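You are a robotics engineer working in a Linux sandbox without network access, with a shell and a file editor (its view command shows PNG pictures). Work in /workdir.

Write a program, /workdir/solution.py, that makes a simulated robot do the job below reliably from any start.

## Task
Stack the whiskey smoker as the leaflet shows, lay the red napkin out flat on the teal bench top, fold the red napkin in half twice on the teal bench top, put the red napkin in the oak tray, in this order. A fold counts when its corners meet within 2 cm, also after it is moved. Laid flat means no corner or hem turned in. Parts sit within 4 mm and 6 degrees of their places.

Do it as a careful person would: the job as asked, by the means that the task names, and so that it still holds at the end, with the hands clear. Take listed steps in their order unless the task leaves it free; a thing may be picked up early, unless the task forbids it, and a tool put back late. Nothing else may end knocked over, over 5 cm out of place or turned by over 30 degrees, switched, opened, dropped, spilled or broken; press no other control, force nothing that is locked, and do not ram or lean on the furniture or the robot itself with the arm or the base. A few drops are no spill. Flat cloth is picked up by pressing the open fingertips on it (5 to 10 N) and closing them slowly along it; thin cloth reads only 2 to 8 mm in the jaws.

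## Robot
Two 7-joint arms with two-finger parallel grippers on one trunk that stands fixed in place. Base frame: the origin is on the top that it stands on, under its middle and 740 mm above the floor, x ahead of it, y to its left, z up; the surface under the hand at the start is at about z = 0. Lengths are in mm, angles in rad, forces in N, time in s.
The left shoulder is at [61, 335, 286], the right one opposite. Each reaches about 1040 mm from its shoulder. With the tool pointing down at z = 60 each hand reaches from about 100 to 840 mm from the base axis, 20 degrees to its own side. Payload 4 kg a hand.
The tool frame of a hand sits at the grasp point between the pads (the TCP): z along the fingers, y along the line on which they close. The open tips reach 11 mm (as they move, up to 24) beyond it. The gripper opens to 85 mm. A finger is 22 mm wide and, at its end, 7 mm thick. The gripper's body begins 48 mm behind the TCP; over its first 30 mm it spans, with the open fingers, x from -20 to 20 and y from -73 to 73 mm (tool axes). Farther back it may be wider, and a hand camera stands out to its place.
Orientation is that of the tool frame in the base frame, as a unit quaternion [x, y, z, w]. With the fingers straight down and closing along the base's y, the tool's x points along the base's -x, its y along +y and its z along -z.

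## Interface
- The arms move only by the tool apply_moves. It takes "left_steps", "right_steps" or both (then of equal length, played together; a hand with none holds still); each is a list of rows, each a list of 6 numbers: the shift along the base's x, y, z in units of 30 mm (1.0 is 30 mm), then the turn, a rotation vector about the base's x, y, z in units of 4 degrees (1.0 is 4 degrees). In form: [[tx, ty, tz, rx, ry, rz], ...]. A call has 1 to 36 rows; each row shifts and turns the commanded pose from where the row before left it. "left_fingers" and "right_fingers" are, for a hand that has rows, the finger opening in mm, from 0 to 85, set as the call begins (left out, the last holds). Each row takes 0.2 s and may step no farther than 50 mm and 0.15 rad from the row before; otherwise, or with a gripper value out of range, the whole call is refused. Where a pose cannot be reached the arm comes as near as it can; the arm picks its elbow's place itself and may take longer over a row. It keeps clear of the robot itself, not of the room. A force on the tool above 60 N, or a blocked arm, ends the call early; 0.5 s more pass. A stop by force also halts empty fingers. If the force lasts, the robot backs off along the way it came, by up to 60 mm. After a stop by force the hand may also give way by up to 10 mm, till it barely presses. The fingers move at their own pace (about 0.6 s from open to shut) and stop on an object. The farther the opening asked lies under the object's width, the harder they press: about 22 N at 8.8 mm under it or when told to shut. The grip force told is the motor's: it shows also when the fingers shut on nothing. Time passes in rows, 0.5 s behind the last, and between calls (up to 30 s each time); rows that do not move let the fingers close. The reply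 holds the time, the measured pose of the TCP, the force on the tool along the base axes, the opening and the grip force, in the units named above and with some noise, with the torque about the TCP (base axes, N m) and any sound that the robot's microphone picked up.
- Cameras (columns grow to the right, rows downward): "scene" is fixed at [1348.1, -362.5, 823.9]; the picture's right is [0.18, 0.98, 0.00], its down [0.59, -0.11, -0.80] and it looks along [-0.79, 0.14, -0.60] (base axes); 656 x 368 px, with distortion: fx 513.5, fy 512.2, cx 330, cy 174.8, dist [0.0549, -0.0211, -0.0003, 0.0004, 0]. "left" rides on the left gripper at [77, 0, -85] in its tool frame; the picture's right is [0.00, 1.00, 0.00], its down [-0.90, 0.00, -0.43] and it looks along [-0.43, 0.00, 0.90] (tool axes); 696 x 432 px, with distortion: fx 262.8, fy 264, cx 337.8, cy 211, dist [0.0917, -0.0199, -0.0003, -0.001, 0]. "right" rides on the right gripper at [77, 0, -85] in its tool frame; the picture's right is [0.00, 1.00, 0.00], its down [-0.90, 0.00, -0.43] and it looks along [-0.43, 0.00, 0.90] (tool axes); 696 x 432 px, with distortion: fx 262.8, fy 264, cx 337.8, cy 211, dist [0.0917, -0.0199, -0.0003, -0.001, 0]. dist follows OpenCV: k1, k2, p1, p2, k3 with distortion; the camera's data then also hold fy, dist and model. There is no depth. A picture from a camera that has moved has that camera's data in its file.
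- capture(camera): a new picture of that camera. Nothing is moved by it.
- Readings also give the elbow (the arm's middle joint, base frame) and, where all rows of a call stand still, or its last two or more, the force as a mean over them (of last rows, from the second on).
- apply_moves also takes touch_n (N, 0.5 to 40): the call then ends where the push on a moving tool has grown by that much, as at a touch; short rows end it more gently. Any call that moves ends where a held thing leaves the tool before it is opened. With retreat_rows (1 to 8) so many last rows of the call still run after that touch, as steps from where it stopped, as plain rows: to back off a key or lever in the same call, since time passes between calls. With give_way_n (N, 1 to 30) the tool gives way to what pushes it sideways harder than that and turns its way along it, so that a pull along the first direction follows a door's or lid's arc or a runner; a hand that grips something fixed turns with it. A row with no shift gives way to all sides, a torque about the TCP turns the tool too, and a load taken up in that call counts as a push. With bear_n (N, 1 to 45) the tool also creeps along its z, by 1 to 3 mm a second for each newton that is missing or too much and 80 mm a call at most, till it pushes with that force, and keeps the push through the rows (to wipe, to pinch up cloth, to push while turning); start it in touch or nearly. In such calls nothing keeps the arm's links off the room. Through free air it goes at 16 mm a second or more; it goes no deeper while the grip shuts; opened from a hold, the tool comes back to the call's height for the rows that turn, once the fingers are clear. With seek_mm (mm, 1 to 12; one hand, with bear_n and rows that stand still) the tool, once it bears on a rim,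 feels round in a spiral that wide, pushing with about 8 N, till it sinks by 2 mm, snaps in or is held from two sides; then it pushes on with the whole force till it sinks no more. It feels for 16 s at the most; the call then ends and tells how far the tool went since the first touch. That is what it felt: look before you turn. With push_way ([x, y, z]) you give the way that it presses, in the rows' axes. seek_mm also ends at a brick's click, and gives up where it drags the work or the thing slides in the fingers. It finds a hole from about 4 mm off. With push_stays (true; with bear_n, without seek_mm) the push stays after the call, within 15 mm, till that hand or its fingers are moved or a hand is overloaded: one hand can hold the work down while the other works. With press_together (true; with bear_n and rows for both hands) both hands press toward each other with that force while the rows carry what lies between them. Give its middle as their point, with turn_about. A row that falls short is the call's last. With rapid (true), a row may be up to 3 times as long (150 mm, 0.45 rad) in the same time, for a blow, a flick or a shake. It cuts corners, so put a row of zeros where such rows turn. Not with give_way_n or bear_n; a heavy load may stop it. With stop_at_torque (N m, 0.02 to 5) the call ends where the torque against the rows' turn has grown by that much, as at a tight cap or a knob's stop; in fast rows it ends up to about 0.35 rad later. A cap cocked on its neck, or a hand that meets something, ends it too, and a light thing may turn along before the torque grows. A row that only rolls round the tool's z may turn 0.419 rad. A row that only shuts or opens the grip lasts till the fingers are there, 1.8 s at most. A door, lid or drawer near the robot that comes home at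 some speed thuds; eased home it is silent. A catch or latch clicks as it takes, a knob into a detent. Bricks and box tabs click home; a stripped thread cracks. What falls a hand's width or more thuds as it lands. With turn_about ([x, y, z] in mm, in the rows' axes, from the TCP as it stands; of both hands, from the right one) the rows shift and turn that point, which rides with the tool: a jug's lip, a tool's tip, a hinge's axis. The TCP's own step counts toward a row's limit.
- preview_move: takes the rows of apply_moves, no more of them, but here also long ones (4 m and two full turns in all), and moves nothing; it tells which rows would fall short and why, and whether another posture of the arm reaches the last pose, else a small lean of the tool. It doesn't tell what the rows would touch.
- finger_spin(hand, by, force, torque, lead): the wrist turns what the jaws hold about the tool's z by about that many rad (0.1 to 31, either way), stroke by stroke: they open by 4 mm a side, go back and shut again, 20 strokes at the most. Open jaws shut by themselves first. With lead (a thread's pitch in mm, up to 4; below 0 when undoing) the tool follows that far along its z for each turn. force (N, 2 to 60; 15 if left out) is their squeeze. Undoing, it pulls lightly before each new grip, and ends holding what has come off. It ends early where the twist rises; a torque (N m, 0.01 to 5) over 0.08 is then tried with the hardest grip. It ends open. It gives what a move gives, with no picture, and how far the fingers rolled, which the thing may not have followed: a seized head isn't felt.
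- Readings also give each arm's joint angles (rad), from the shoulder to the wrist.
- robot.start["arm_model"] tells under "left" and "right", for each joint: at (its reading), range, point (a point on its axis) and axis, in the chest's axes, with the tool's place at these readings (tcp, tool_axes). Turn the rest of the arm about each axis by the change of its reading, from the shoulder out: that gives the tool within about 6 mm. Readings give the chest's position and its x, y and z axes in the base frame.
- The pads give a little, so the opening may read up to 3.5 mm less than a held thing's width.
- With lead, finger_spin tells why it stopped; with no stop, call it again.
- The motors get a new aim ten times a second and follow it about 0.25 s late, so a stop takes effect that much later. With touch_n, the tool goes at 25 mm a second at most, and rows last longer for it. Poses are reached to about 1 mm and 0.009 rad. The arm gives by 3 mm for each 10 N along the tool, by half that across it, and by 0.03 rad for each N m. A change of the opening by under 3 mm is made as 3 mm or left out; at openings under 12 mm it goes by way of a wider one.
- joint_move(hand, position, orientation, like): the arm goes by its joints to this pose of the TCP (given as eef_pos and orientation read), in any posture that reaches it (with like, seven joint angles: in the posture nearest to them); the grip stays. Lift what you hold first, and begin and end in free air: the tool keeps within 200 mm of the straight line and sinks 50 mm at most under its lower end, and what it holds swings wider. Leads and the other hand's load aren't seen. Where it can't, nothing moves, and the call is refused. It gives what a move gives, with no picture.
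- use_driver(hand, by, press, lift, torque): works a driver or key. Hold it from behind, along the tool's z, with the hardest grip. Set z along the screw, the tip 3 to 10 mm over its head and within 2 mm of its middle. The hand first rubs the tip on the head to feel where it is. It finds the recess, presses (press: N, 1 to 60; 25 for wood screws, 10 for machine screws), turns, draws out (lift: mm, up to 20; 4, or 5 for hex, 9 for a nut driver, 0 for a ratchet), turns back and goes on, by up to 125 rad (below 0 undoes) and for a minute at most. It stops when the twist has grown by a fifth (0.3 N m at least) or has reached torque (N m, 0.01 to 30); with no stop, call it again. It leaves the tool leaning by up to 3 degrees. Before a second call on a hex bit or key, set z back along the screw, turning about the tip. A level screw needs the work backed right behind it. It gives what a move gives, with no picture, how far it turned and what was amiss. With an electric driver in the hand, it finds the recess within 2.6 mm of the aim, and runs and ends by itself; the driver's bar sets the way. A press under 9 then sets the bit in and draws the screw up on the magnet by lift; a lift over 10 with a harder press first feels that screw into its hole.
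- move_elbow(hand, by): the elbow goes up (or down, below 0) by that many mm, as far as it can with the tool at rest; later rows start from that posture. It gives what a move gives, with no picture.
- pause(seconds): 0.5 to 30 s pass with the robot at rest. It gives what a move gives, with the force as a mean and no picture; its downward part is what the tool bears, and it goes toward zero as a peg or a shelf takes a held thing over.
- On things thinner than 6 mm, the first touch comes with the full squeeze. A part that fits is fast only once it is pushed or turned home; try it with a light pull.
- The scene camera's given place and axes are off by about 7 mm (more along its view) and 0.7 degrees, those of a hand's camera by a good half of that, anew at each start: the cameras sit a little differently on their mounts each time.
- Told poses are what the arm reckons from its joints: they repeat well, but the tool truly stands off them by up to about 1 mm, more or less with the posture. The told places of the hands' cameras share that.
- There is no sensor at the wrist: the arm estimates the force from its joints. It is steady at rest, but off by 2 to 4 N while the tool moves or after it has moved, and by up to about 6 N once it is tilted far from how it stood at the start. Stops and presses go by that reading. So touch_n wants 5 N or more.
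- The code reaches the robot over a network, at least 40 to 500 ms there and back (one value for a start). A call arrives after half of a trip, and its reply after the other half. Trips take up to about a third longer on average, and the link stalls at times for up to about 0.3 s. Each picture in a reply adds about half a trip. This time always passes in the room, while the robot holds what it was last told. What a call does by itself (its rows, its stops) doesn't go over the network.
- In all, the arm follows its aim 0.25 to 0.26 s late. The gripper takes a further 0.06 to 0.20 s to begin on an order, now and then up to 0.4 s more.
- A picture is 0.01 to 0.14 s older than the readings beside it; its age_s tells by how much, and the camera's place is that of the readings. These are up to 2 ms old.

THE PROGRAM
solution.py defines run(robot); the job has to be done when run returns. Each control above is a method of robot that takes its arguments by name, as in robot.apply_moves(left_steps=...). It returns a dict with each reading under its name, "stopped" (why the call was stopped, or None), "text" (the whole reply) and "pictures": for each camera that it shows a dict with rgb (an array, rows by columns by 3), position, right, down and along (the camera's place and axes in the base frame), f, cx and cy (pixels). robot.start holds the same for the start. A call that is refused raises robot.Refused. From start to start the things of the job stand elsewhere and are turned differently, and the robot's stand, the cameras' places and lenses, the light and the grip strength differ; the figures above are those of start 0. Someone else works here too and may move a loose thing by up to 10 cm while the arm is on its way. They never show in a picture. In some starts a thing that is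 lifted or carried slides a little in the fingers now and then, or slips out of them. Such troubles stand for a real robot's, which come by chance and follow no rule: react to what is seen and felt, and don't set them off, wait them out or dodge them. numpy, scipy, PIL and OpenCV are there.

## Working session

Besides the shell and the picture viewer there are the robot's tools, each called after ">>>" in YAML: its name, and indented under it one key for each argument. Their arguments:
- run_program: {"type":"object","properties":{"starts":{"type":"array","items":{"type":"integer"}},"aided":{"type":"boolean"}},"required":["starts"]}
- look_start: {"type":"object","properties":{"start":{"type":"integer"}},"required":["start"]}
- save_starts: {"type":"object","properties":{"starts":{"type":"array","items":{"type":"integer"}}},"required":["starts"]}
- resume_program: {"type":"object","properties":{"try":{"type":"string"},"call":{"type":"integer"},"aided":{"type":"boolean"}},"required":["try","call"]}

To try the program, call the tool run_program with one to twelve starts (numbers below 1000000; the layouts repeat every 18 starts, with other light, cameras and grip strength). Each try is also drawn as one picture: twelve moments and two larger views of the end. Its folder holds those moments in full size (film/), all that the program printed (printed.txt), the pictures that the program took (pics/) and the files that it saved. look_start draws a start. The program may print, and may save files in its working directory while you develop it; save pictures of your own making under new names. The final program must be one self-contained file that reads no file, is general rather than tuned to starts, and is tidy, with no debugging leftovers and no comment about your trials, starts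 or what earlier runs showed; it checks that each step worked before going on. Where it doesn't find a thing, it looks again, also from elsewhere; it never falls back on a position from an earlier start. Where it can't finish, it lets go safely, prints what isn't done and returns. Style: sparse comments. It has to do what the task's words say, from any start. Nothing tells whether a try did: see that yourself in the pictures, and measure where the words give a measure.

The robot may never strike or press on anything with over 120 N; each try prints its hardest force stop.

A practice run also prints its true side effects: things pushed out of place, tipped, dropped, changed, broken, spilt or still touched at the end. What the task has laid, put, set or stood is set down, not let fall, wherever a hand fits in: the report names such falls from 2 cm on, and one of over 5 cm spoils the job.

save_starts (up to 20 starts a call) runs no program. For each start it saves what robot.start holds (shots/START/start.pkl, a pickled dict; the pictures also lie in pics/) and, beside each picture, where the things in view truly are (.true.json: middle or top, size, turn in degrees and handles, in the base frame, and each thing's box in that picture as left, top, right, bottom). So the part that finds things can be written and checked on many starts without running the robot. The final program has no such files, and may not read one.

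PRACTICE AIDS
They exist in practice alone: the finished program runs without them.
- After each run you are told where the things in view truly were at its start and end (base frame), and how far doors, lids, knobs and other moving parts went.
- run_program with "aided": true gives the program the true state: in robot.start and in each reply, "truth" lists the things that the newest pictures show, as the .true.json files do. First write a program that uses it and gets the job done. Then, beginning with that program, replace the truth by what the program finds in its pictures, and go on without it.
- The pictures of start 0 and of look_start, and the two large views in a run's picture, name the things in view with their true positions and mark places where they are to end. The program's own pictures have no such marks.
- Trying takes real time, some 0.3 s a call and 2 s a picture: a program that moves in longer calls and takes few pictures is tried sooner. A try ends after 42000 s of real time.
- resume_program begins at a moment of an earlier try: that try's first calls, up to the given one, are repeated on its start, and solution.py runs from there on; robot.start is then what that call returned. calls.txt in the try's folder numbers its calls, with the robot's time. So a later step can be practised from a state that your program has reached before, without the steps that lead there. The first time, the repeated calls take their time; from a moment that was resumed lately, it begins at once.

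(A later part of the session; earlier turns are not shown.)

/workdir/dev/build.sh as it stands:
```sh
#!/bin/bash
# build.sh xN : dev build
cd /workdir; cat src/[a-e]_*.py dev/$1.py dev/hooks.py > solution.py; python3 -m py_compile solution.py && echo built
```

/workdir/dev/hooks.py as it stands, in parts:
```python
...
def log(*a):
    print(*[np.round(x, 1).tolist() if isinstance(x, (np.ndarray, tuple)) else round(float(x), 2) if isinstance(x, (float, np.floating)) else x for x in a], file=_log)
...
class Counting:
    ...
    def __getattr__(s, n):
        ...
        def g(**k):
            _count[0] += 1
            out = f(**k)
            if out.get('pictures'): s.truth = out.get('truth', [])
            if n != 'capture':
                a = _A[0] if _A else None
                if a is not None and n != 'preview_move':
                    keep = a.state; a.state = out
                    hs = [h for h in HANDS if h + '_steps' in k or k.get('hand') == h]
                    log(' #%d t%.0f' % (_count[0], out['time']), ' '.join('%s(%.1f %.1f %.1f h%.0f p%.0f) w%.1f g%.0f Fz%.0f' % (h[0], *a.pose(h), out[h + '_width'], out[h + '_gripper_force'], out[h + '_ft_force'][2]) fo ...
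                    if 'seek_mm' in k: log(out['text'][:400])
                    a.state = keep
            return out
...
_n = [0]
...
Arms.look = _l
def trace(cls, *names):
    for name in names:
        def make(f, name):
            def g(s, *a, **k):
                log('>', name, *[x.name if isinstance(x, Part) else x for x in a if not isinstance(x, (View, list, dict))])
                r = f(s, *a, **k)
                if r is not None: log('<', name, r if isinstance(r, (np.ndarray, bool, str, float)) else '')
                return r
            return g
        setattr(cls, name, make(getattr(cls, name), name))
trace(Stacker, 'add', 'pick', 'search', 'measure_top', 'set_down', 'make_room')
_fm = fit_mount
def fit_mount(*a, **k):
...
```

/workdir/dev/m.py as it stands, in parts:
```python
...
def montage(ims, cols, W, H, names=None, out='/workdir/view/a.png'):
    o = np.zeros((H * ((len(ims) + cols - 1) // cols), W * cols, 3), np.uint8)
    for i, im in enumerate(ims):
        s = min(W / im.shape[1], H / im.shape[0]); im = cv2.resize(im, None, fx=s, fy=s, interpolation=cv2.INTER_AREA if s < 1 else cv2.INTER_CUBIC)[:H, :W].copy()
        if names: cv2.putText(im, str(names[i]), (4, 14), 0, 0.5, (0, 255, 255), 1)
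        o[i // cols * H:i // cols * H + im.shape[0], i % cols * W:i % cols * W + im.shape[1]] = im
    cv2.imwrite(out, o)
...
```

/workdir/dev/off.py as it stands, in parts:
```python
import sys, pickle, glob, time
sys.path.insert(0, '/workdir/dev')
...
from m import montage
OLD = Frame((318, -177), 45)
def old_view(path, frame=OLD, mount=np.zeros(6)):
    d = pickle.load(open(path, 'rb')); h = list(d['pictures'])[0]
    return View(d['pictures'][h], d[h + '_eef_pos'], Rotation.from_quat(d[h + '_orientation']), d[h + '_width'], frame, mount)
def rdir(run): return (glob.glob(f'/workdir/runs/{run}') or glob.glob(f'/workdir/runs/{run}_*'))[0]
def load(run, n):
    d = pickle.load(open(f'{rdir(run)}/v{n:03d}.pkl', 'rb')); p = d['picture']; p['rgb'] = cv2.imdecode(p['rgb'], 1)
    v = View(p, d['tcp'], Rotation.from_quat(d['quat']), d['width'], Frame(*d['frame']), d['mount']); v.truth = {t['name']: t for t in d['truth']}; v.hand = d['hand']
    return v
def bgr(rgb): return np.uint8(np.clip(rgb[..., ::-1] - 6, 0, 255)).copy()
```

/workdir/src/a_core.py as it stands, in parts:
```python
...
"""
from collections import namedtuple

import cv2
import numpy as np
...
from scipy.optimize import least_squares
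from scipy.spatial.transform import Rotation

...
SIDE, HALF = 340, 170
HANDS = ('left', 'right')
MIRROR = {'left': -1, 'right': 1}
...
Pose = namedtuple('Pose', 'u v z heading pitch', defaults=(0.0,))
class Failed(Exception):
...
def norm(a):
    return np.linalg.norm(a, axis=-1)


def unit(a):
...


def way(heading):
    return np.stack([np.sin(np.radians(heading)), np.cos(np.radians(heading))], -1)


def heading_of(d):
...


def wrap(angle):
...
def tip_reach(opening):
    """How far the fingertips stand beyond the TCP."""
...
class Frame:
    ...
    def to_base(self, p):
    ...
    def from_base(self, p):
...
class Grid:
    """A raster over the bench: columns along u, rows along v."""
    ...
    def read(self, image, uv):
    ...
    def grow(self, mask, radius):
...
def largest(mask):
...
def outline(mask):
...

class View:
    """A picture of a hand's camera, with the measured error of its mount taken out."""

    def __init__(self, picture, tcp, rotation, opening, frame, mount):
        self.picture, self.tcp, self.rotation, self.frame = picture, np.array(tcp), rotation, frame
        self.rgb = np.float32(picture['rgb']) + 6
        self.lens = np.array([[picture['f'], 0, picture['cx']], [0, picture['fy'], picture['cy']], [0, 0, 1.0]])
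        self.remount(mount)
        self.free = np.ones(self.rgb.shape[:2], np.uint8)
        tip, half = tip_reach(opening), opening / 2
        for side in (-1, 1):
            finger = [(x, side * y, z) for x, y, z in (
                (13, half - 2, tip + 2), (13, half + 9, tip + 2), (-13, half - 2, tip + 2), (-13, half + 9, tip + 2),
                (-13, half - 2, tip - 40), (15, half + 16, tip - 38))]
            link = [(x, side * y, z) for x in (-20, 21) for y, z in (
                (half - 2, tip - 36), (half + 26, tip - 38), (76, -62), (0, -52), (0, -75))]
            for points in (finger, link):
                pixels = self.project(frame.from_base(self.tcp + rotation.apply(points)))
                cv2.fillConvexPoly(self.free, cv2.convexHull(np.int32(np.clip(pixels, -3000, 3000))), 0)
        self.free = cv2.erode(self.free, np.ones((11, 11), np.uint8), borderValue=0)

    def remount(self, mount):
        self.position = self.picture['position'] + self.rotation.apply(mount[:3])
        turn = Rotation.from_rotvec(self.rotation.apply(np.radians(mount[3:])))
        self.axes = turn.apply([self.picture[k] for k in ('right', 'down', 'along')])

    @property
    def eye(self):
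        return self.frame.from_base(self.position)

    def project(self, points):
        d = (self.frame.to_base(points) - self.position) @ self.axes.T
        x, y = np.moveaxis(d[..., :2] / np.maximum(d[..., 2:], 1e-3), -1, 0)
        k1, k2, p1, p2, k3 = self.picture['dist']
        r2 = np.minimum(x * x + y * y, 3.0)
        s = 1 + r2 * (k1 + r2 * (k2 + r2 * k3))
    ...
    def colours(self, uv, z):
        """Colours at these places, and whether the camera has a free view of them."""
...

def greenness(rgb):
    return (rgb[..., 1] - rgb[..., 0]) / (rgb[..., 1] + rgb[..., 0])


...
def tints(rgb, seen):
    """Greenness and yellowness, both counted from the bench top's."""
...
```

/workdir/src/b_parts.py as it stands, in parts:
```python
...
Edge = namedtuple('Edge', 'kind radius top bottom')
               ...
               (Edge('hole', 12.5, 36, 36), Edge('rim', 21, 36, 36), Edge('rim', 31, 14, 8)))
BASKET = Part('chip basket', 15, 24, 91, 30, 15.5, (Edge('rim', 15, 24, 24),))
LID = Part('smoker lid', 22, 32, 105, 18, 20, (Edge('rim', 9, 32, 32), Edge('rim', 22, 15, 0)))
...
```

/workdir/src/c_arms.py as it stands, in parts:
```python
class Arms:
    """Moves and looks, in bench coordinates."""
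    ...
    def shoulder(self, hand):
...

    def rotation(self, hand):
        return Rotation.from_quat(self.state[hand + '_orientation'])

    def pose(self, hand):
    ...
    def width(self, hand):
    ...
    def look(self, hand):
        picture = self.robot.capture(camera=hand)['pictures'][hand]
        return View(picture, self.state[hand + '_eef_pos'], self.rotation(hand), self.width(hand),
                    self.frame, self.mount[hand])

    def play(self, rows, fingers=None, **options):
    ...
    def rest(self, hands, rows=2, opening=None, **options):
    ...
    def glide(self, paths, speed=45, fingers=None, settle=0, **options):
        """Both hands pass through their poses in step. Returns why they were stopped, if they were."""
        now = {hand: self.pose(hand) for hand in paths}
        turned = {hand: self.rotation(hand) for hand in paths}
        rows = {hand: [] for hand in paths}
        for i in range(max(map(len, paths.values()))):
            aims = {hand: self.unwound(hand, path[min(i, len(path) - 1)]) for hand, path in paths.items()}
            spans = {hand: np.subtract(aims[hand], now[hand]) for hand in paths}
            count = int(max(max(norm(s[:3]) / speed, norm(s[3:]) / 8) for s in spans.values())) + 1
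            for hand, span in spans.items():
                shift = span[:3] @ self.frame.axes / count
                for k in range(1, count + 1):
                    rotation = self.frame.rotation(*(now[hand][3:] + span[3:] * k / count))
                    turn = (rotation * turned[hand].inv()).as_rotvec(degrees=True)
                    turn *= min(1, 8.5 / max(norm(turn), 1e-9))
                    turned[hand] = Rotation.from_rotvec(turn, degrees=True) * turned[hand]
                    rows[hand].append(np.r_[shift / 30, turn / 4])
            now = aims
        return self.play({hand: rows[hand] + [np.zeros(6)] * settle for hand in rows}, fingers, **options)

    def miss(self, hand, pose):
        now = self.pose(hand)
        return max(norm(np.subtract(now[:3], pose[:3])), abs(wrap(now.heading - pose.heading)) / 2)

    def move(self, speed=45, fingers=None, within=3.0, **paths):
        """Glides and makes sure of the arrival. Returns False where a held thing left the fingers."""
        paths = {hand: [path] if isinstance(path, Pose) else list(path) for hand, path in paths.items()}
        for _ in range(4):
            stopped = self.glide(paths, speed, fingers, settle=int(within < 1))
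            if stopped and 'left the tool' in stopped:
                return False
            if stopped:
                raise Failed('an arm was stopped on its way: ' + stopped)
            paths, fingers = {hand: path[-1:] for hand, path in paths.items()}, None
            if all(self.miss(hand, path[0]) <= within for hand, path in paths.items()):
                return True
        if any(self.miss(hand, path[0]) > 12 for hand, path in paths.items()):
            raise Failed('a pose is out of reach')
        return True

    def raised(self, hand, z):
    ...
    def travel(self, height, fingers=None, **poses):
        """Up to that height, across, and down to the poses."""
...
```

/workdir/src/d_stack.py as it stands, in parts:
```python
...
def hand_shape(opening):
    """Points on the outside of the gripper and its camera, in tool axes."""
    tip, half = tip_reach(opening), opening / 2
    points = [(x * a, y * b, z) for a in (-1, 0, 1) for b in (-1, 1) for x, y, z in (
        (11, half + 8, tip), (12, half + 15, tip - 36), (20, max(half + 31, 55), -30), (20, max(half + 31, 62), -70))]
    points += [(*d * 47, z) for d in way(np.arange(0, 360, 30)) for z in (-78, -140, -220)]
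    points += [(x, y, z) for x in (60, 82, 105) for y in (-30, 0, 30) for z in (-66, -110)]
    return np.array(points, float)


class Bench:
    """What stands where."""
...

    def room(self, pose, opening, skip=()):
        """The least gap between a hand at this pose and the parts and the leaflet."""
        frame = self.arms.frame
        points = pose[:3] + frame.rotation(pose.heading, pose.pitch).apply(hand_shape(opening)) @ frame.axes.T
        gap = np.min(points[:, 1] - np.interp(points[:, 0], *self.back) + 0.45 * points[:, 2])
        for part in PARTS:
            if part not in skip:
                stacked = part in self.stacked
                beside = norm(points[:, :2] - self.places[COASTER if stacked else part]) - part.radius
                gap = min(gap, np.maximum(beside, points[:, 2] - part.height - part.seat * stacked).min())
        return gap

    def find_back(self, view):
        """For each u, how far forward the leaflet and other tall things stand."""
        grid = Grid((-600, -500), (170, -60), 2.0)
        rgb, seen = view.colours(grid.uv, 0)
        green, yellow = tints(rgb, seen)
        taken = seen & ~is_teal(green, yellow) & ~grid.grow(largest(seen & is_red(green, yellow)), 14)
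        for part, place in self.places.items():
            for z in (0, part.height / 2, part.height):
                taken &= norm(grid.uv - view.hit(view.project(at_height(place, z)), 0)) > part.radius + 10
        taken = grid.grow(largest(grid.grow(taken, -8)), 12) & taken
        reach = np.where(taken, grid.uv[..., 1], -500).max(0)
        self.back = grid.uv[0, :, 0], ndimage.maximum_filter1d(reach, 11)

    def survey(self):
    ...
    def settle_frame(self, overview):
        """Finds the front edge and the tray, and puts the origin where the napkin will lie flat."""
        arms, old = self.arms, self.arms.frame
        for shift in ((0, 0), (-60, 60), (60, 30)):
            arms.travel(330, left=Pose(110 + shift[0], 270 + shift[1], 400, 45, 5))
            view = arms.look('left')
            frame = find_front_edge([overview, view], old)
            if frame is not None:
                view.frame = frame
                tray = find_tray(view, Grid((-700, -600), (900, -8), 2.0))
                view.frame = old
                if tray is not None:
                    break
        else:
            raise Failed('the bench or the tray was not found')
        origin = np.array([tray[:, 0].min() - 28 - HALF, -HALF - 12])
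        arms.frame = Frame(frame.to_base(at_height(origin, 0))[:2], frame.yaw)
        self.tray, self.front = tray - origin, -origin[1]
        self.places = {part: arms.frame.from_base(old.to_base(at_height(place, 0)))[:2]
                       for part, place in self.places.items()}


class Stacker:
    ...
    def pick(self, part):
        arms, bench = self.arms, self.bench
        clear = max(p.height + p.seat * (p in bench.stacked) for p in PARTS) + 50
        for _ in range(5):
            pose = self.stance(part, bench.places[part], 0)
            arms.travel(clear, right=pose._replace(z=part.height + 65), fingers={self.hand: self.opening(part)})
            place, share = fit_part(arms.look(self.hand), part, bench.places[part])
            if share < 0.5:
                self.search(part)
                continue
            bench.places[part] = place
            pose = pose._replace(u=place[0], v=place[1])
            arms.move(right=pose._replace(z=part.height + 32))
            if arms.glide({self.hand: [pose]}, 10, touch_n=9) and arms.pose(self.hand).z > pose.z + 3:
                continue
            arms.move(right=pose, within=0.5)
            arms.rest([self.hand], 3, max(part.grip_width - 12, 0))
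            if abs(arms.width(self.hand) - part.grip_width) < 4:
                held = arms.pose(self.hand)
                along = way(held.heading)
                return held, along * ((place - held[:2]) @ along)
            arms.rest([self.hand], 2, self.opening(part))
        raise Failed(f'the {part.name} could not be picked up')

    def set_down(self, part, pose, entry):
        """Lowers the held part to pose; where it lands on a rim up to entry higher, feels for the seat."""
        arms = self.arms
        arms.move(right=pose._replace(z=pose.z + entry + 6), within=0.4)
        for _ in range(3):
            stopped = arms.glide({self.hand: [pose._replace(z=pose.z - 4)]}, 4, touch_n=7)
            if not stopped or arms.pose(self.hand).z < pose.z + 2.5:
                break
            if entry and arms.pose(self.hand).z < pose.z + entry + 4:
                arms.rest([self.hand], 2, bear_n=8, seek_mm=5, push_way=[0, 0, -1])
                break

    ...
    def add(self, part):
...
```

```bash
cd /workdir; python3 - <<'E'
s=open('src/c_arms.py').read()
s=s.replace('''    def rotation(self, hand):
''','''    def attitude(self, hand, pose):
        """The tool's rotation at a pose, leaning outward as far as the arm's length demands."""
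        rotation = self.frame.rotation(pose.heading, pose.pitch)
        arm, tool = self.frame.to_base(pose[:3]) - self.shoulders[hand], rotation.apply([0, 0, 1])
        allowed = np.arccos(np.clip((arm @ arm + HAND_LENGTH ** 2 - WRIST_REACH ** 2) / (2 * norm(arm) * HAND_LENGTH), -1, 1))
        excess = max(np.arccos(unit(arm) @ tool) - allowed, 0)
        return Rotation.from_rotvec(unit(np.cross(tool, arm)) * excess) * rotation

    def rotation(self, hand):
''')
s=s.replace("rotation = self.frame.rotation(*(now[hand][3:] + span[3:] * k / count))","rotation = self.attitude(hand, Pose(*(now[hand] + span * k / count)))")
s=s.replace('''        now = self.pose(hand)
        return max(norm(np.subtract(now[:3], pose[:3])), abs(wrap(now.heading - pose.heading)) / 2)''','''        turn = (self.attitude(hand, pose) * self.rotation(hand).inv()).magnitude()
        return max(norm(np.subtract(self.pose(hand)[:3], pose[:3])), np.degrees(turn) / 2)''')
s=s.replace("settle=int(within < 1)","settle=int(within < 2)")
s=s.replace('''        return View(picture, self.state[hand + '_eef_pos'], self.rotation(hand), self.width(hand),
                    self.frame, self.mount[hand])
''','''        return HandView(picture, self.frame, self.state[hand + '_eef_pos'], self.rotation(hand), self.width(hand),
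                        self.mount[hand])

    def look_across(self):
        return View(self.robot.capture(camera='scene')['pictures']['scene'], self.frame)
''')
open('src/c_arms.py','w').write(s)

s=open('src/a_core.py').read()
s=s.replace("HANDS = ","HAND_LENGTH, WRIST_REACH = 310, 718\nHANDS = ")
a=s.index("class View:"); b=s.index("    @property\n    def eye")
c=s.index("def greenness")
hand='''class HandView(View):
    """A picture of a hand's camera, without the fingers and with the error of its mount taken out."""

    def __init__(self, picture, frame, tcp, rotation, opening, mount):
        super().__init__(picture, frame)
        self.tcp, self.rotation = np.array(tcp), rotation
        self.remount(mount)
'''+s[s.index("        tip, half = tip_reach(opening), opening / 2"):b]
view='''class View:
    def __init__(self, picture, frame):
        self.picture, self.frame = picture, frame
        self.rgb = np.float32(picture['rgb']) + 6
        self.free = np.ones(self.rgb.shape[:2], np.uint8)
        self.lens = np.array([[picture['f'], 0, picture['cx']], [0, picture['fy'], picture['cy']], [0, 0, 1.0]])
        self.position = np.array(picture['position'])
        self.axes = np.array([picture[k] for k in ('right', 'down', 'along')])

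'''
s=s[:a]+view+s[b:c]+hand+"\n"+s[c:]
open('src/a_core.py','w').write(s)

s=open('src/b_parts.py').read()
s=s.replace("(Edge('rim', 15, 24, 24),))","(Edge('rim', 15, 24, 24),))")
open('src/b_parts.py','w').write(s)
s=open('src/d_stack.py').read()
s=s.replace("within=0.5","within=1.3").replace("within=0.4","within=1.0")
open('src/d_stack.py','w').write(s)

s=open('dev/off.py').read()
s=s.replace("return View(d['pictures'][h], d[h + '_eef_pos'], Rotation.from_quat(d[h + '_orientation']), d[h + '_width'], frame, mount)","return HandView(d['pictures'][h], frame, d[h + '_eef_pos'], Rotation.from_quat(d[h + '_orientation']), d[h + '_width'], mount) if h != 'scene' else View(d['pictures'][h], frame)")
s=s.replace("v = View(p, d['tcp'], Rotation.from_quat(d['quat']), d['width'], Frame(*d['frame']), d['mount']);","v = HandView(p, Frame(*d['frame']), d['tcp'], Rotation.from_quat(d['quat']), d['width'], d['mount']) if d['hand'] != 'scene' else View(p, Frame(*d['frame']));")
open('dev/off.py','w').write(s)
E
sed -n 108,185p src/a_core.py | head -5; ls runs/01[0-5]_start0/*.pkl | tr '\n' ' '; cat > dev/t6.py <<'E'
from off import *
ims=[];names=[]
NEW=Frame(OLD.to_base([15,167,0])[:2],45)
import os
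for p in ['014_start0/top','015_start0/top','013_start0/top','012_start0/k0','013_start0/k0']:
    f=f'/workdir/runs/{p}.pkl'
    if not os.path.exists(f): continue
    v=old_view(f,NEW); g=Grid((-260,-260),(260,260),1.5); rgb,seen=v.colours(g.uv,1); gr,ye=tints(rgb,seen)
    ims+= [bgr(rgb), cv2.applyColorMap(np.uint8(np.clip((gr+0.7)/0.8*255,0,255)),cv2.COLORMAP_JET), cv2.applyColorMap(np.uint8(np.clip((ye+0.1)/0.4*255,0,255)),cv2.COLORMAP_JET)]; names+=[p,'green -0.7..0.1','yellow -0.1..0.3']
for run,n in (('022_start4',11),('022_start10',11)):
    v=load(run,n); v.frame=NEW; g=Grid((-200,-260),(320,260),1.5); rgb,seen=v.colours(g.uv,1); gr,ye=tints(rgb,seen)
    ims+= [bgr(rgb), cv2.applyColorMap(np.uint8(np.clip((gr+0.7)/0.8*255,0,255)),cv2.COLORMAP_JET), cv2.applyColorMap(np.uint8(np.clip((ye+0.1)/0.4*255,0,255)),cv2.COLORMAP_JET)]; names+=[run,'green -0.7..0.1','yellow -0.1..0.3']
montage(ims,6,260,260,names); print(len(ims))
E
cd dev; python3 t6.py
```

```text
    out = cv2.remap(np.float32(image), flat[..., 0], flat[..., 1], method)
    return out.reshape(pixels.shape[:-1] + image.shape[2:])


def largest(mask):
runs/010_start0/h0.pkl runs/010_start0/k0.pkl runs/010_start0/l1.pkl runs/010_start0/l2.pkl runs/011_start0/pl1.pkl runs/011_start0/pl2.pkl runs/011_start0/pr1.pkl runs/011_start0/pr2.pkl runs/011_start0/s1.pkl runs/011_start0/s2.pkl runs/011_start0/s3.pkl runs/011_start0/top.pkl runs/012_start0/h0.pkl runs/012_start0/h1.pkl runs/012_start0/pl1.pkl runs/012_start0/pl2.pkl runs/013_start0/k0.pkl runs/014_start0/h1.pkl runs/014_start0/pr1.pkl runs/014_start0/pr2.pkl runs/014_start0/s2.pkl runs/015_start0/l0.pkl runs/015_start0/l1.pkl runs/015_start0/r0.pkl runs/015_start0/r1.pkl runs/015_start0/top.pkl 12
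```

View /workdir/view/a.png

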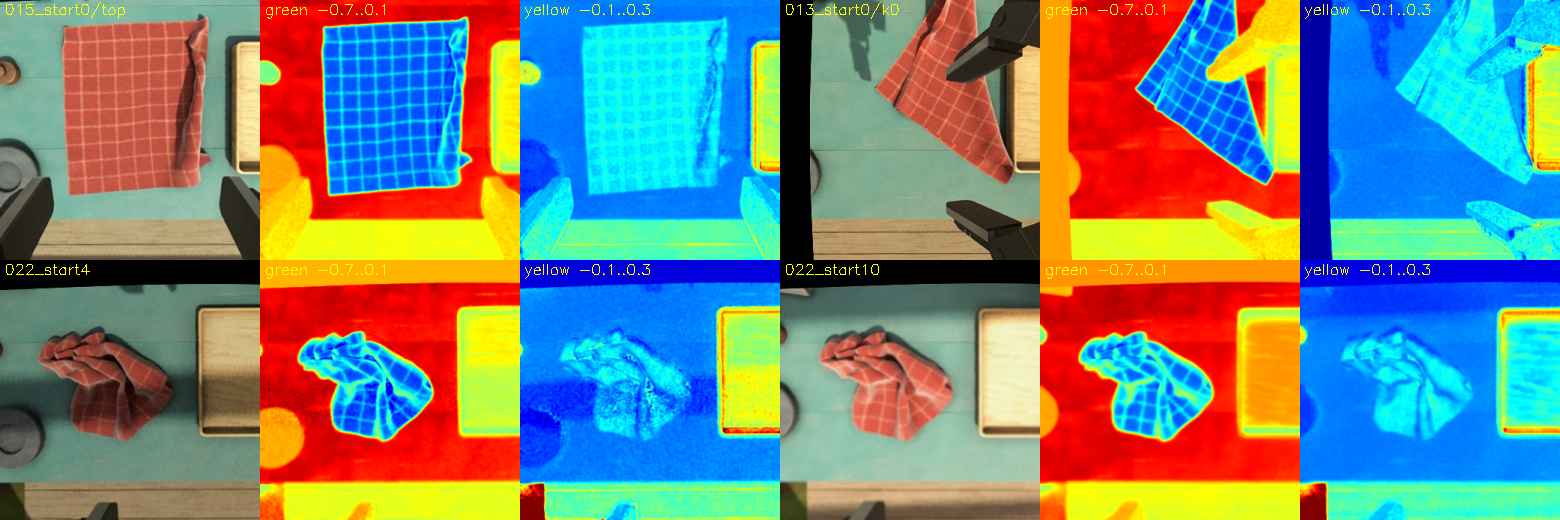

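```bash
cd /workdir; sed -i 's/origin = np.array(\[tray\[:, 0\].min() - 28 - HALF, -HALF - 12\])/origin = np.array([tray[:, 0].min() - 28 - HALF, -HALF - 22])/' src/d_stack.py
python3 - <<'E'
s=open('/workdir/src/d_stack.py').read()
s=s.replace('''    def find_back(self, view):''','''    def is_top(self, uv, margin=0):
        """Whether these places are on the bench top, clear of the tray and the front edge."""
        by_tray = np.all((uv > self.tray.min(0) - margin) & (uv < self.tray.max(0) + margin), -1)
        return ~by_tray & (uv[..., 1] < self.front - margin)

    def find_back(self, view):''')
open('/workdir/src/d_stack.py','w').write(s)
E
cat > src/e_cloth.py <<'E'


# inward halves the corner; flaw is about 1 for a square, sharp corner between straight hems.
Corner = namedtuple('Corner', 'index place inward flaw')


class Cloth:
    """The napkin's outline as one picture shows it."""

    def __init__(self, view, bench, centre=(0, 0), span=300, z=1.0):
        self.view, self.grid = view, Grid(np.subtract(centre, span), np.add(centre, span), span / 300)
        grid = self.grid
        self.rgb, seen = view.colours(grid.uv, z)
        green = tints(self.rgb, seen)[0]
        seen[[0, -1]] = seen[:, [0, -1]] = False
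        core = largest(grid.grow(grid.grow(seen & (green < -0.38), 3), -5))
        tinted = seen & (green < np.where(bench.is_top(grid.uv, 5), -0.22, -0.37))
        self.mask = ndimage.binary_fill_holes(largest(tinted & grid.grow(core, 14)))
        self.area = self.mask.sum() * grid.step ** 2
        self.corners, self.whole = [], False
        if self.area < 600:
            return
        self.middle = grid.uv[self.mask].mean(0)
        points = ndimage.gaussian_filter1d(grid.place(outline(self.mask)[::-1]), 1.5, axis=0, mode='wrap')
        run = np.r_[0, np.cumsum(norm(np.diff(points, axis=0)))]
        self.points = np.stack([np.interp(np.arange(0, run[-1]), run, c) for c in points.T], -1)
        self.hidden = grid.read(grid.grow(~seen, 4), self.points) > 0
        self.whole = not self.hidden.any()
        before, after = self.points - np.roll(self.points, 16, 0), np.roll(self.points, -16, 0) - self.points
        turn = np.degrees(np.arctan2(cross(before, after), (before * after).sum(1)))
        peaks = (turn > 30) & (turn == ndimage.maximum_filter1d(turn, 31, mode='wrap'))
        self.corners = [self.corner(i) for i in np.nonzero(peaks)[0] if not self.part(self.hidden, i - 15, i + 15).any()]

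    @staticmethod
    def part(values, first, last):
        return np.take(values, np.arange(first, last), 0, mode='wrap')

    def corner(self, index):
        tip, hems, flaw = self.points[index], [], 0
        for first, last in ((-55, -8), (8, 55)):
            points = self.part(self.points, index + first, index + last)
            middle = points.mean(0)
            along = np.linalg.svd(points - middle)[2][0]
            hems.append((middle, along * np.sign(along @ (middle - tip))))
            flaw += np.std(cross(points - middle, along)) / 1.5
        (a, p), (b, q) = hems
        angle = np.degrees(np.arccos(np.clip(p @ q, -1, 1)))
        meet = a + p * cross(b - a, q) / cross(p, q) if 20 < angle < 160 else tip
        flaw += abs(angle - 90) / 10 + max(norm(meet - tip) - 2, 0) / 3
        if flaw < 2.5:
            return Corner(index, meet, unit(p + q), flaw)
        return Corner(index, tip, unit(self.part(self.points, index - 30, index + 31).mean(0) - tip), flaw)

    def bow(self, a, b):
        """How far the outline from corner a to corner b strays from a straight line."""
        points = self.part(self.points, a.index, a.index + (b.index - a.index) % len(self.points))
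        return np.abs(cross(points - a.place, unit(b.place - a.place))).max()

    def rectangle(self, long, short, slack):
        """The four corners, if the outline is a clean rectangle of that size."""
        corners = sorted(sorted(self.corners, key=lambda c: c.flaw)[:4], key=lambda c: c.index)
        if not self.whole or len(corners) < 4:
            return None
        hems = list(zip(corners, corners[1:] + corners[:1]))
        lengths = np.sort([norm(a.place - b.place) for a, b in hems])
        if (np.abs(lengths - [short, short, long, long]).max() < 2 * slack and max(c.flaw for c in corners) < slack / 2.5
                and max(self.bow(a, b) for a, b in hems) < slack):
            return corners
        return None

    def best_hem(self, usable):
        """The two ends of the stretch of outline that is most like a whole hem."""
        best, best_cost = None, 13
        corners = [c for c in self.corners if usable(c)]
        for a, b in permutations(corners, 2):
            length = norm(a.place - b.place)
            cost = (min(a.flaw, 5) + min(b.flaw, 5) + self.bow(a, b) / 6 + abs(SIDE - length) / 25
                    - (a.place + b.place)[1] / 400)
            if 200 < length < SIDE + 20 and min(a.flaw, b.flaw) < 3.5 and cost < best_cost:
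                best, best_cost = (a, b), cost
        return best


class Napkin:
    OPENING, BITE = 45, 30
    HEADINGS = {'left': 90, 'right': 165}
    PARKED = {'left': Pose(265, 70, 300, 90), 'right': Pose(-230, -60, 330, 135)}

    def __init__(self, arms, bench):
        self.arms, self.bench = arms, bench

    def holds(self, hand):
        return 0.6 < self.arms.width(hand) < 14

    def overview(self):
        """Looks at the whole napkin from above, with both hands empty."""
        arms, centre = self.arms, np.zeros(2)
        for attempt in range(5):
            pose = Pose(np.clip(centre[0], -250, 90), np.clip(centre[1], -150, 130) - 60, 430 + 15 * attempt, 180, 10)
            arms.travel(200, dict(left=85, right=85), left=self.PARKED['left'], right=pose)
            cloth = Cloth(arms.look('right'), self.bench, centre)
            if cloth.whole:
                break
            centre = cloth.middle if cloth.area > 600 else 200 * way(90 + 120 * attempt)
        if cloth.area < 5000:
            raise Failed('the napkin was not found')
        return cloth

    def usable(self, corner):
        return self.bench.is_top(corner.place, 8) and self.bench.is_top(corner.place - 16 * corner.inward, 6)

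    def grip_at(self, corner, heading):
        return Pose(*(corner.place + corner.inward * (self.BITE - self.OPENING / 2)), tip_reach(self.OPENING) + 3, heading)

    def headings(self, corners, wished):
        """For each hand the heading that shuts along its corner's diagonal and leaves room for both."""
        arms, options = self.arms, []
        for hand, corner in corners.items():
            headings = wrap(heading_of(corner.inward) + np.array([90, 270, 65, 115, 245, 295]) - self.HEADINGS[hand])
            options.append([(self.grip_at(corner, self.HEADINGS[hand] + h), 12 * (i > 1))
                            for i, h in enumerate(headings) if abs(h) <= 125])

        def cost(choice):
            poses = dict(zip(corners, (pose for pose, _ in choice)))
            both = {hand: poses.get(hand) or arms.pose(hand) for hand in HANDS}
            room = min(self.bench.room(pose, self.OPENING) for pose in poses.values())
            apart = cdist(*(self.bench.hand_points(pose, self.OPENING) for pose in both.values())).min()
            return (sum(askew for _, askew in choice) + 5 * max(10 - room, 0) + 3 * max(45 - apart, 0)
                    + sum(abs(wrap(pose.heading - wished[hand])) for hand, pose in poses.items()) / 18)

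        return {hand: pose.heading for hand, (pose, _) in zip(corners, min(product(*options), key=cost))}

    def pinch(self, hand, corner, heading):
        """From just above a corner, looks at it once more and pinches it."""
        arms = self.arms
        for attempt in range(3):
            cloth = Cloth(arms.look(hand), self.bench, corner.place, 120)
            near = [c for c in cloth.corners if norm(c.place - corner.place) < 35 and c.inward @ corner.inward > 0.5]
            if near:
                found = min(near, key=lambda c: norm(c.place - corner.place) + 3 * min(c.flaw, 5))
                heading -= np.clip(np.degrees(np.arcsin(cross(corner.inward, found.inward))), -15, 15)
                corner = found
            elif cloth.grid.read(cloth.mask, corner.place + 18 * corner.inward) < 0.5:
                return None
            pose = self.grip_at(corner._replace(place=corner.place + 4 * attempt * corner.inward), heading)
            arms.move(**{hand: [pose._replace(z=pose.z + 25), pose]}, speed=30)
            arms.rest([hand], 2, bear_n=8)
            arms.rest([hand], 2, 0, bear_n=8)
            if self.holds(hand):
                return corner
            arms.rest([hand], 1, 20)
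            arms.move(**{hand: pose._replace(z=95)})
            arms.rest([hand], 1, self.OPENING)
        return None

    def take(self, corners, wished):
        """Pinches these corners, one hand after the other."""
        headings = self.headings(corners, wished)
        self.arms.travel(190, {hand: self.OPENING for hand in corners},
                         **{hand: self.grip_at(c, headings[hand])._replace(z=95) for hand, c in corners.items()})
        return all(self.pinch(hand, corner, headings[hand]) is not None for hand, corner in corners.items())

    def release(self, hands=HANDS):
        arms = self.arms
        arms.rest(hands, 1, 35)
        arms.move(**{hand: arms.raised(hand, 110) for hand in hands}, speed=30)

    def hanging_length(self, hand):
        view, top = self.arms.look_across(), self.arms.pose(hand)
        grid = Grid((-150, -30), (150, top.z), 3.0)
        across = way(heading_of(view.eye[:2] - top[:2]) + 90)
        rgb, seen = view.colours(top[:2] + grid.uv[..., :1] * across, grid.uv[..., 1])
        cloth = largest(grid.grow(grid.grow(seen & (tints(rgb, seen)[0] < -0.38), -3), 6))
        return np.clip(top.z - grid.uv[cloth][:, 1].min(initial=top.z), 260, 500)

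    def take_by_tail(self, cloth, attempt):
        """Hangs the napkin from one hand. Its lowest point is a corner: lays that out for the other hand."""
        arms = self.arms
        toward = way(70 + 137 * attempt)
        corners = [c for c in cloth.corners if self.usable(c) and norm(c.place - arms.shoulder('left')) < 720]
        if not corners:
            raise Failed('no part of the napkin is within reach')
        arms.travel(200, right=self.PARKED['right'])
        if not self.take({'left': max(corners, key=lambda c: (c.place - cloth.middle) @ toward)}, self.HEADINGS):
            return None
        up = arms.pose('left')._replace(u=cloth.middle[0], v=cloth.middle[1], z=300)
        if not arms.move(left=[up, Pose(-60, 20, 530, 180)]):
            return None
        arms.rest(['left'], 3)
        length = self.hanging_length('left')
        low = max(60, length - 290)
        end = Pose(-105 + length - low, 20, low, 180)
        if not arms.move(left=[Pose(-150, 20, min(length + 30, 530), 180), end], speed=30):
            return None
        arms.move(right=Pose(-150, 0, 260, 135, 5))
        tail = Cloth(arms.look('right'), self.bench, (-100, 20), 200)
        corners = [c for c in tail.corners if self.usable(c)]
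        if not corners:
            return None
        corner = max(corners, key=lambda c: norm(c.place - end[:2]))
        if length > 455:
            # Held by two opposite corners it would double up, so the second grip goes on a hem.
            index = max((corner.index - 80, corner.index + 80), key=lambda i: -tail.part(tail.points, i, i + 1)[0, 0])
            a, place, b = tail.part(tail.points, index - 15, index + 16)[::15]
            corner = Corner(index, place, way(heading_of(b - a) - 90), 9)
        return min(length - 90, SIDE) if self.take({'right': corner}, self.HEADINGS) else None

    def take_by_hem(self, a, b):
        """Takes both ends of a hem, with the hands turned so that the corners will not be twisted."""
        right, left = sorted((a, b), key=lambda c: c.place @ (1, 0.6))
        turn = 90 - heading_of(left.place - right.place)
        flips = 90 * (cross(left.place - right.place, left.inward + right.inward) < 0)
        wished = {'left': 45 - turn + flips, 'right': 135 - turn - flips}
        return norm(a.place - b.place) - 45 if self.take({'left': left, 'right': right}, wished) else None

    def carry(self, stations, speed=40):
        """Both hands abreast through stations of (half their distance, v, z, turn toward the diagonals)."""
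        return self.arms.move(speed=speed, **{hand: [Pose(-MIRROR[hand] * half, v, z, 90 + MIRROR[hand] * turn)
                                                     for half, v, z, turn in stations] for hand in HANDS})

    def spread(self, span):
        """Pulls the held napkin taut and draws it up over the bench's front edge."""
        arms, front = self.arms, self.bench.front
        if not (arms.move(**{hand: arms.raised(hand, 100) for hand in HANDS}) and self.carry([(span / 2, 60, 390, 0)])):
            return False
        arms.glide({hand: [Pose(-MIRROR[hand] * (span / 2 + 80), 60, 390, 90)] for hand in HANDS}, 5, touch_n=6)
        half = min((arms.pose('left').u - arms.pose('right').u) / 2 - 4, HALF)
        return all(map(self.holds, HANDS)) and self.carry([
            (half, front + 50, 390, 0), (half, front + 50, 150, 0), (half, front - 20, 70, 0),
            (half, -half + 20, 55, 45), (half, -half, 36, 45)])

    def lay_down(self):
        """Lowers whatever the hands still hold onto the bench."""
        arms = self.arms
        held = [hand for hand in HANDS if self.holds(hand)]
        if held:
            paths = {}
            for hand in held:
                pose = arms.pose(hand)
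                u = -MIRROR[hand] * (120 if len(held) == 2 else 60)
                if pose.z > 60:
                    paths[hand] = [pose._replace(z=max(pose.z, 150)), Pose(u, 20, max(pose.z, 150), 90), Pose(u, -100, 50, 90)]
            if paths:
                arms.move(**{hand: paths.get(hand, arms.pose(hand) if hand in held else self.PARKED[hand]) for hand in HANDS})
            self.release(held)

    def lay_flat(self):
        best, idle = 0, 0
        for attempt in range(12):
            cloth = self.overview()
            if cloth.rectangle(SIDE, SIDE, 6):
                return cloth
            idle = 0 if cloth.area > min(1.05 * best, 0.85 * SIDE ** 2) else idle + 1
            best = max(best, cloth.area)
            hem = cloth.best_hem(self.usable) if idle < 2 else None
            if hem is None:
                best = 0
            span = self.take_by_hem(*hem) if hem else self.take_by_tail(cloth, attempt)
            if span:
                self.spread(span)
            self.lay_down()
        raise Failed('the napkin could not be laid flat')
E
python3 - <<'E'
s=open('/workdir/src/a_core.py').read()
s=s.replace("from collections import namedtuple\n","from collections import namedtuple\nfrom itertools import permutations, product\n")
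s=s.replace("from scipy.spatial.transform","from scipy.spatial.distance import cdist\nfrom scipy.spatial.transform")
s=s.replace("def way(heading):","def cross(a, b):\n    return a[..., 0] * b[..., 1] - a[..., 1] * b[..., 0]\n\n\ndef way(heading):")
open('/workdir/src/a_core.py','w').write(s)
s=open('/workdir/src/d_stack.py').read()
s=s.replace('''    def room(self, pose, opening, skip=()):
        """The least gap between a hand at this pose and the parts and the leaflet."""
        frame = self.arms.frame
        points = pose[:3] + frame.rotation(pose.heading, pose.pitch).apply(hand_shape(opening)) @ frame.axes.T
''','''    def hand_points(self, pose, opening):
        frame = self.arms.frame
        return pose[:3] + frame.rotation(pose.heading, pose.pitch).apply(hand_shape(opening)) @ frame.axes.T

    def room(self, pose, opening, skip=()):
        """The least gap between a hand at this pose and the parts and the leaflet."""
        points = self.hand_points(pose, opening)
''')
open('/workdir/src/d_stack.py','w').write(s)
s=open('/workdir/dev/hooks.py').read()
s=s.replace("def trace(cls","""_across = Arms.look_across
def _la(s):
    v = _across(s); _n[0] += 1; v.index = _n[0]
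    d = dict(v.picture); d['rgb'] = cv2.imencode('.png', d['rgb'])[1]
    pickle.dump(dict(picture=d, frame=(s.frame.origin[:2], s.frame.yaw), truth=s.robot.truth, hand='scene'), open('v%03d.pkl' % _n[0], 'wb'))
    log('  look scene v%03d' % _n[0]); nap()
    return v
Arms.look_across = _la
def nap():
    a = _A[0]
    for t in a.robot.truth:
        if t['name'] == 'red napkin':
            c = a.frame.from_base(t['own_corners'])
            log('  NAP', np.round(c).astype(int).tolist(), 'open', t.get('lies_open'), 'top', t.get('top_z'))
            return c
_ci = Cloth.__init__
def _c(s, view, *a, **k):
    _ci(s, view, *a, **k)
    log('  cloth v%03d area %.2f whole %d' % (getattr(view, 'index', 0), s.area / SIDE ** 2, s.whole), ' '.join('(%.0f %.0f f%.1f)' % (*c.place, c.flaw) for c in s.corners)); nap()
Cloth.__init__ = _c
def trace(cls""")
s=s.replace("_fm = fit_mount","trace(Napkin, *[n for n in 'overview pinch release hanging_length take_by_tail take_by_hem spread lay_down lay_flat fold stow'.split() if hasattr(Napkin, n)])\n_fm = fit_mount")
s=s.replace("not isinstance(x, (View, list, dict))","not isinstance(x, (View, list, dict, Cloth, Corner))")
s=s.replace("isinstance(r, (np.ndarray, bool, str, float))","isinstance(r, (np.ndarray, bool, str, float, int))")
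s=s.replace("(out['stopped'] or '')[:110]","(out['stopped'] or '')[8:70]")
open('/workdir/dev/hooks.py','w').write(s)
E
cat >> dev/off.py <<'E'
class _A: frame = Frame()
def fake_bench():
    b = Bench(_A); b.tray = np.array([[198, -148], [443, 97]]); b.front = 192; return b
NEW = Frame(OLD.to_base([15, 157, 0])[:2], 45)
def draw(cl, marks=True):
    im = bgr(cl.rgb); g = cl.grid; P = lambda p: tuple(np.int32((np.asarray(p) - g.low) / g.step).tolist())
    if cl.area >= 600 and marks:
        for p in cl.points[::4]: cv2.circle(im, P(p), 0, (255, 255, 255), 1)
        for c in cl.corners:
            cv2.line(im, P(c.place), P(c.place + 20 * c.inward), (0, 255, 0) if c.flaw < 2.5 else (0, 255, 255), 2)
            cv2.putText(im, '%.1f' % c.flaw, P(c.place - 14 * c.inward), 0, 0.7, (0, 0, 0), 2)
    t = getattr(cl.view, 'truth', {}).get('red napkin')
    if t:
        for p in cl.view.frame.from_base(t['own_corners']): cv2.circle(im, P(p[:2]), 5, (255, 0, 0), 2)
    return im
E
cat > dev/t6.py <<'E'
from off import *
ims=[];b=fake_bench()
vs=[old_view(f'/workdir/runs/{p}.pkl',NEW) for p in ('015_start0/top','011_start0/top')]+[load('022_start4',11),load('022_start10',11)]
for v in vs:
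    v.frame=NEW; t=time.time(); cl=Cloth(v,b); h=cl.best_hem(lambda c:True); print(round(time.time()-t,2),cl.area/340**2,cl.whole,h and [c.place for c in h]); ims.append(draw(cl))
montage(ims,4,390,390)
E
cd dev; python3 t6.py
```

```text
0.12 0.8053892733564014 False [array([-131.37407403, -195.79469129]), array([ 156.1439986 , -212.16496543])]
0.09 0.563840830449827 False None
0.12 0.30831314878892735 True None
0.13 0.2554411764705882 True None
```

View /workdir/view/a.png

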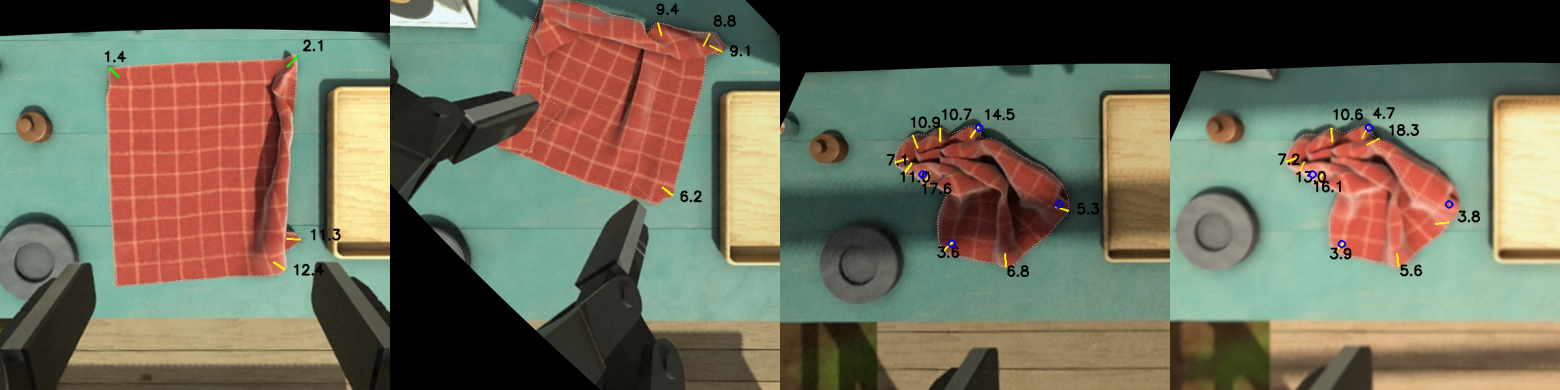

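```bash
cd /workdir; cat > dev/x2.py <<'E'


def run(robot):
    arms = Arms(robot)
    bench = Bench(arms)
    bench.survey()
    pickle.dump(dict(mount=arms.mount, frame=(arms.frame.origin[:2], arms.frame.yaw), places={p.name: v for p, v in bench.places.items()}, front=bench.front, tray=bench.tray, back=bench.back), open('setup.pkl', 'wb'))
    log('cwd', os.getcwd(), sys.argv)
    n = Napkin(arms, bench)
    count = [0]; ov = n.overview
    def overview():
        c = ov(); count[0] += 1
        if count[0] > 3: raise Failed('enough')
        return c
    n.overview = overview
    n.lay_flat()
    print('flat')
E
dev/build.sh x2
```

```text
built
```

>>> run_program:
  starts: [1,19,37]
  aided: true

```text
start 1: the program ran to its end; ended at 213 s after 102 calls; force stops 0; side effects: none; picture: runs/023_start1/film.png
truly, at the start (base frame, mm): slate coaster middle [656.0, -227.0, 9.0], turned 155.0 degrees; tasting glass middle [729.0, -394.0, 33.0], turned 121.0 degrees; smoker chimney middle [650.0, -440.0, 18.0], turned 133.0 degrees; chip basket middle [570.0, -326.0, 12.0], turned 152.0 degrees; smoker lid middle [516.0, -246.0, 16.0], turned 134.0 degrees; red napkin middle [398.0, -69.0, 21.0], its own corners [[453.0, -134.0, 1.0], [340.0, -124.0, 1.0], [337.0, 47.0, 1.0], [497.0, -27.0, 1.0]], 31% lying open; teal bench top top [318.0, -177.0, 0.0], turned 135.0 degrees; tray top [173.0, 152.0, 6.0], turned 135.0 degrees; leaflet middle [406.0, -484.0, 133.0], turned 150.0 degrees; oak tray middle [173.0, 152.0, 13.0], turned 135.0 degrees
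truly, at the end (base frame, mm): slate coaster middle [656.0, -227.0, 9.0], turned 155.0 degrees; tasting glass middle [729.0, -394.0, 33.0], turned 121.0 degrees; smoker chimney middle [650.0, -440.0, 18.0], turned 133.0 degrees; chip basket middle [570.0, -326.0, 12.0], turned 152.0 degrees; smoker lid middle [515.0, -249.0, 16.0], turned 139.0 degrees; red napkin middle [437.0, -65.0, 3.0], its own corners [[571.0, 14.0, 1.0], [431.0, -230.0, 9.0], [224.0, -73.0, 6.0], [460.0, 155.0, 1.0]], 72% lying open; teal bench top top [318.0, -177.0, 0.0], turned 135.0 degrees; tray top [173.0, 152.0, 6.0], turned 135.0 degrees; oak tray middle [173.0, 152.0, 13.0], turned 135.0 degrees
olution.py", line 1070, in overview
    if count[0] > 3: raise Failed('enough')
                     ^^^^^^^^^^^^^^^^^^^^^^
<run_path>.Failed: enough

start 19: the program ran to its end; ended at 181 s after 103 calls; force stops 0; side effects: none; picture: runs/023_start19/film.png
truly, at the start (base frame, mm): slate coaster middle [656.0, -227.0, 9.0], turned 155.0 degrees; tasting glass middle [729.0, -394.0, 33.0], turned 121.0 degrees; smoker chimney middle [650.0, -440.0, 18.0], turned 133.0 degrees; chip basket middle [570.0, -326.0, 12.0], turned 152.0 degrees; smoker lid middle [516.0, -246.0, 16.0], turned 134.0 degrees; red napkin middle [398.0, -69.0, 21.0], its own corners [[453.0, -134.0, 1.0], [340.0, -124.0, 1.0], [337.0, 47.0, 1.0], [497.0, -27.0, 1.0]], 31% lying open; teal bench top top [318.0, -177.0, 0.0], turned 135.0 degrees; leaflet middle [406.0, -484.0, 133.0], turned 150.0 degrees
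truly, at the end (base frame, mm): slate coaster middle [656.0, -227.0, 9.0], turned 155.0 degrees; tasting glass middle [729.0, -394.0, 33.0], turned 121.0 degrees; smoker chimney middle [650.0, -440.0, 18.0], turned 133.0 degrees; chip basket middle [570.0, -326.0, 12.0], turned 152.0 degrees; smoker lid middle [544.0, -256.0, 16.0], turned 172.0 degrees; red napkin middle [414.0, -70.0, 3.0], its own corners [[457.0, -189.0, 9.0], [612.0, -139.0, 1.0], [456.0, 146.0, 12.0], [210.0, -35.0, 9.0]], 80% lying open; teal bench top top [318.0, -177.0, 0.0], turned 135.0 degrees; tray top [173.0, 152.0, 6.0], turned 135.0 degrees; oak tray middle [173.0, 152.0, 13.0], turned 135.0 degrees
olution.py", line 1070, in overview
    if count[0] > 3: raise Failed('enough')
                     ^^^^^^^^^^^^^^^^^^^^^^
<run_path>.Failed: enough

start 37: the program ran to its end; ended at 190 s after 102 calls; force stops 0; side effects: none; picture: runs/023_start37/film.png
truly, at the start (base frame, mm): slate coaster middle [656.0, -227.0, 9.0], turned 155.0 degrees; tasting glass middle [729.0, -394.0, 33.0], turned 121.0 degrees; smoker chimney middle [650.0, -440.0, 18.0], turned 133.0 degrees; chip basket middle [570.0, -326.0, 12.0], turned 152.0 degrees; smoker lid middle [516.0, -246.0, 16.0], turned 134.0 degrees; red napkin middle [398.0, -69.0, 21.0], its own corners [[453.0, -134.0, 1.0], [340.0, -124.0, 1.0], [337.0, 47.0, 1.0], [497.0, -27.0, 1.0]], 31% lying open; teal bench top top [318.0, -177.0, 0.0], turned 135.0 degrees; leaflet middle [406.0, -484.0, 133.0], turned 150.0 degrees
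truly, at the end (base frame, mm): slate coaster middle [656.0, -227.0, 9.0], turned 155.0 degrees; tasting glass middle [729.0, -394.0, 33.0], turned 121.0 degrees; smoker chimney middle [650.0, -440.0, 18.0], turned 133.0 degrees; chip basket middle [570.0, -326.0, 12.0], turned 152.0 degrees; smoker lid middle [516.0, -246.0, 16.0], turned 134.0 degrees; red napkin middle [407.0, -58.0, 1.0], its own corners [[637.0, -45.0, 1.0], [418.0, -278.0, 10.0], [174.0, -73.0, 7.0], [392.0, 172.0, 1.0]], 99% lying open; teal bench top top [318.0, -177.0, 0.0], turned 135.0 degrees; tray top [173.0, 152.0, 6.0], turned 135.0 degrees; oak tray middle [173.0, 152.0, 13.0], turned 135.0 degrees
olution.py", line 1070, in overview
    if count[0] > 3: raise Failed('enough')
                     ^^^^^^^^^^^^^^^^^^^^^^
<run_path>.Failed: enough
```

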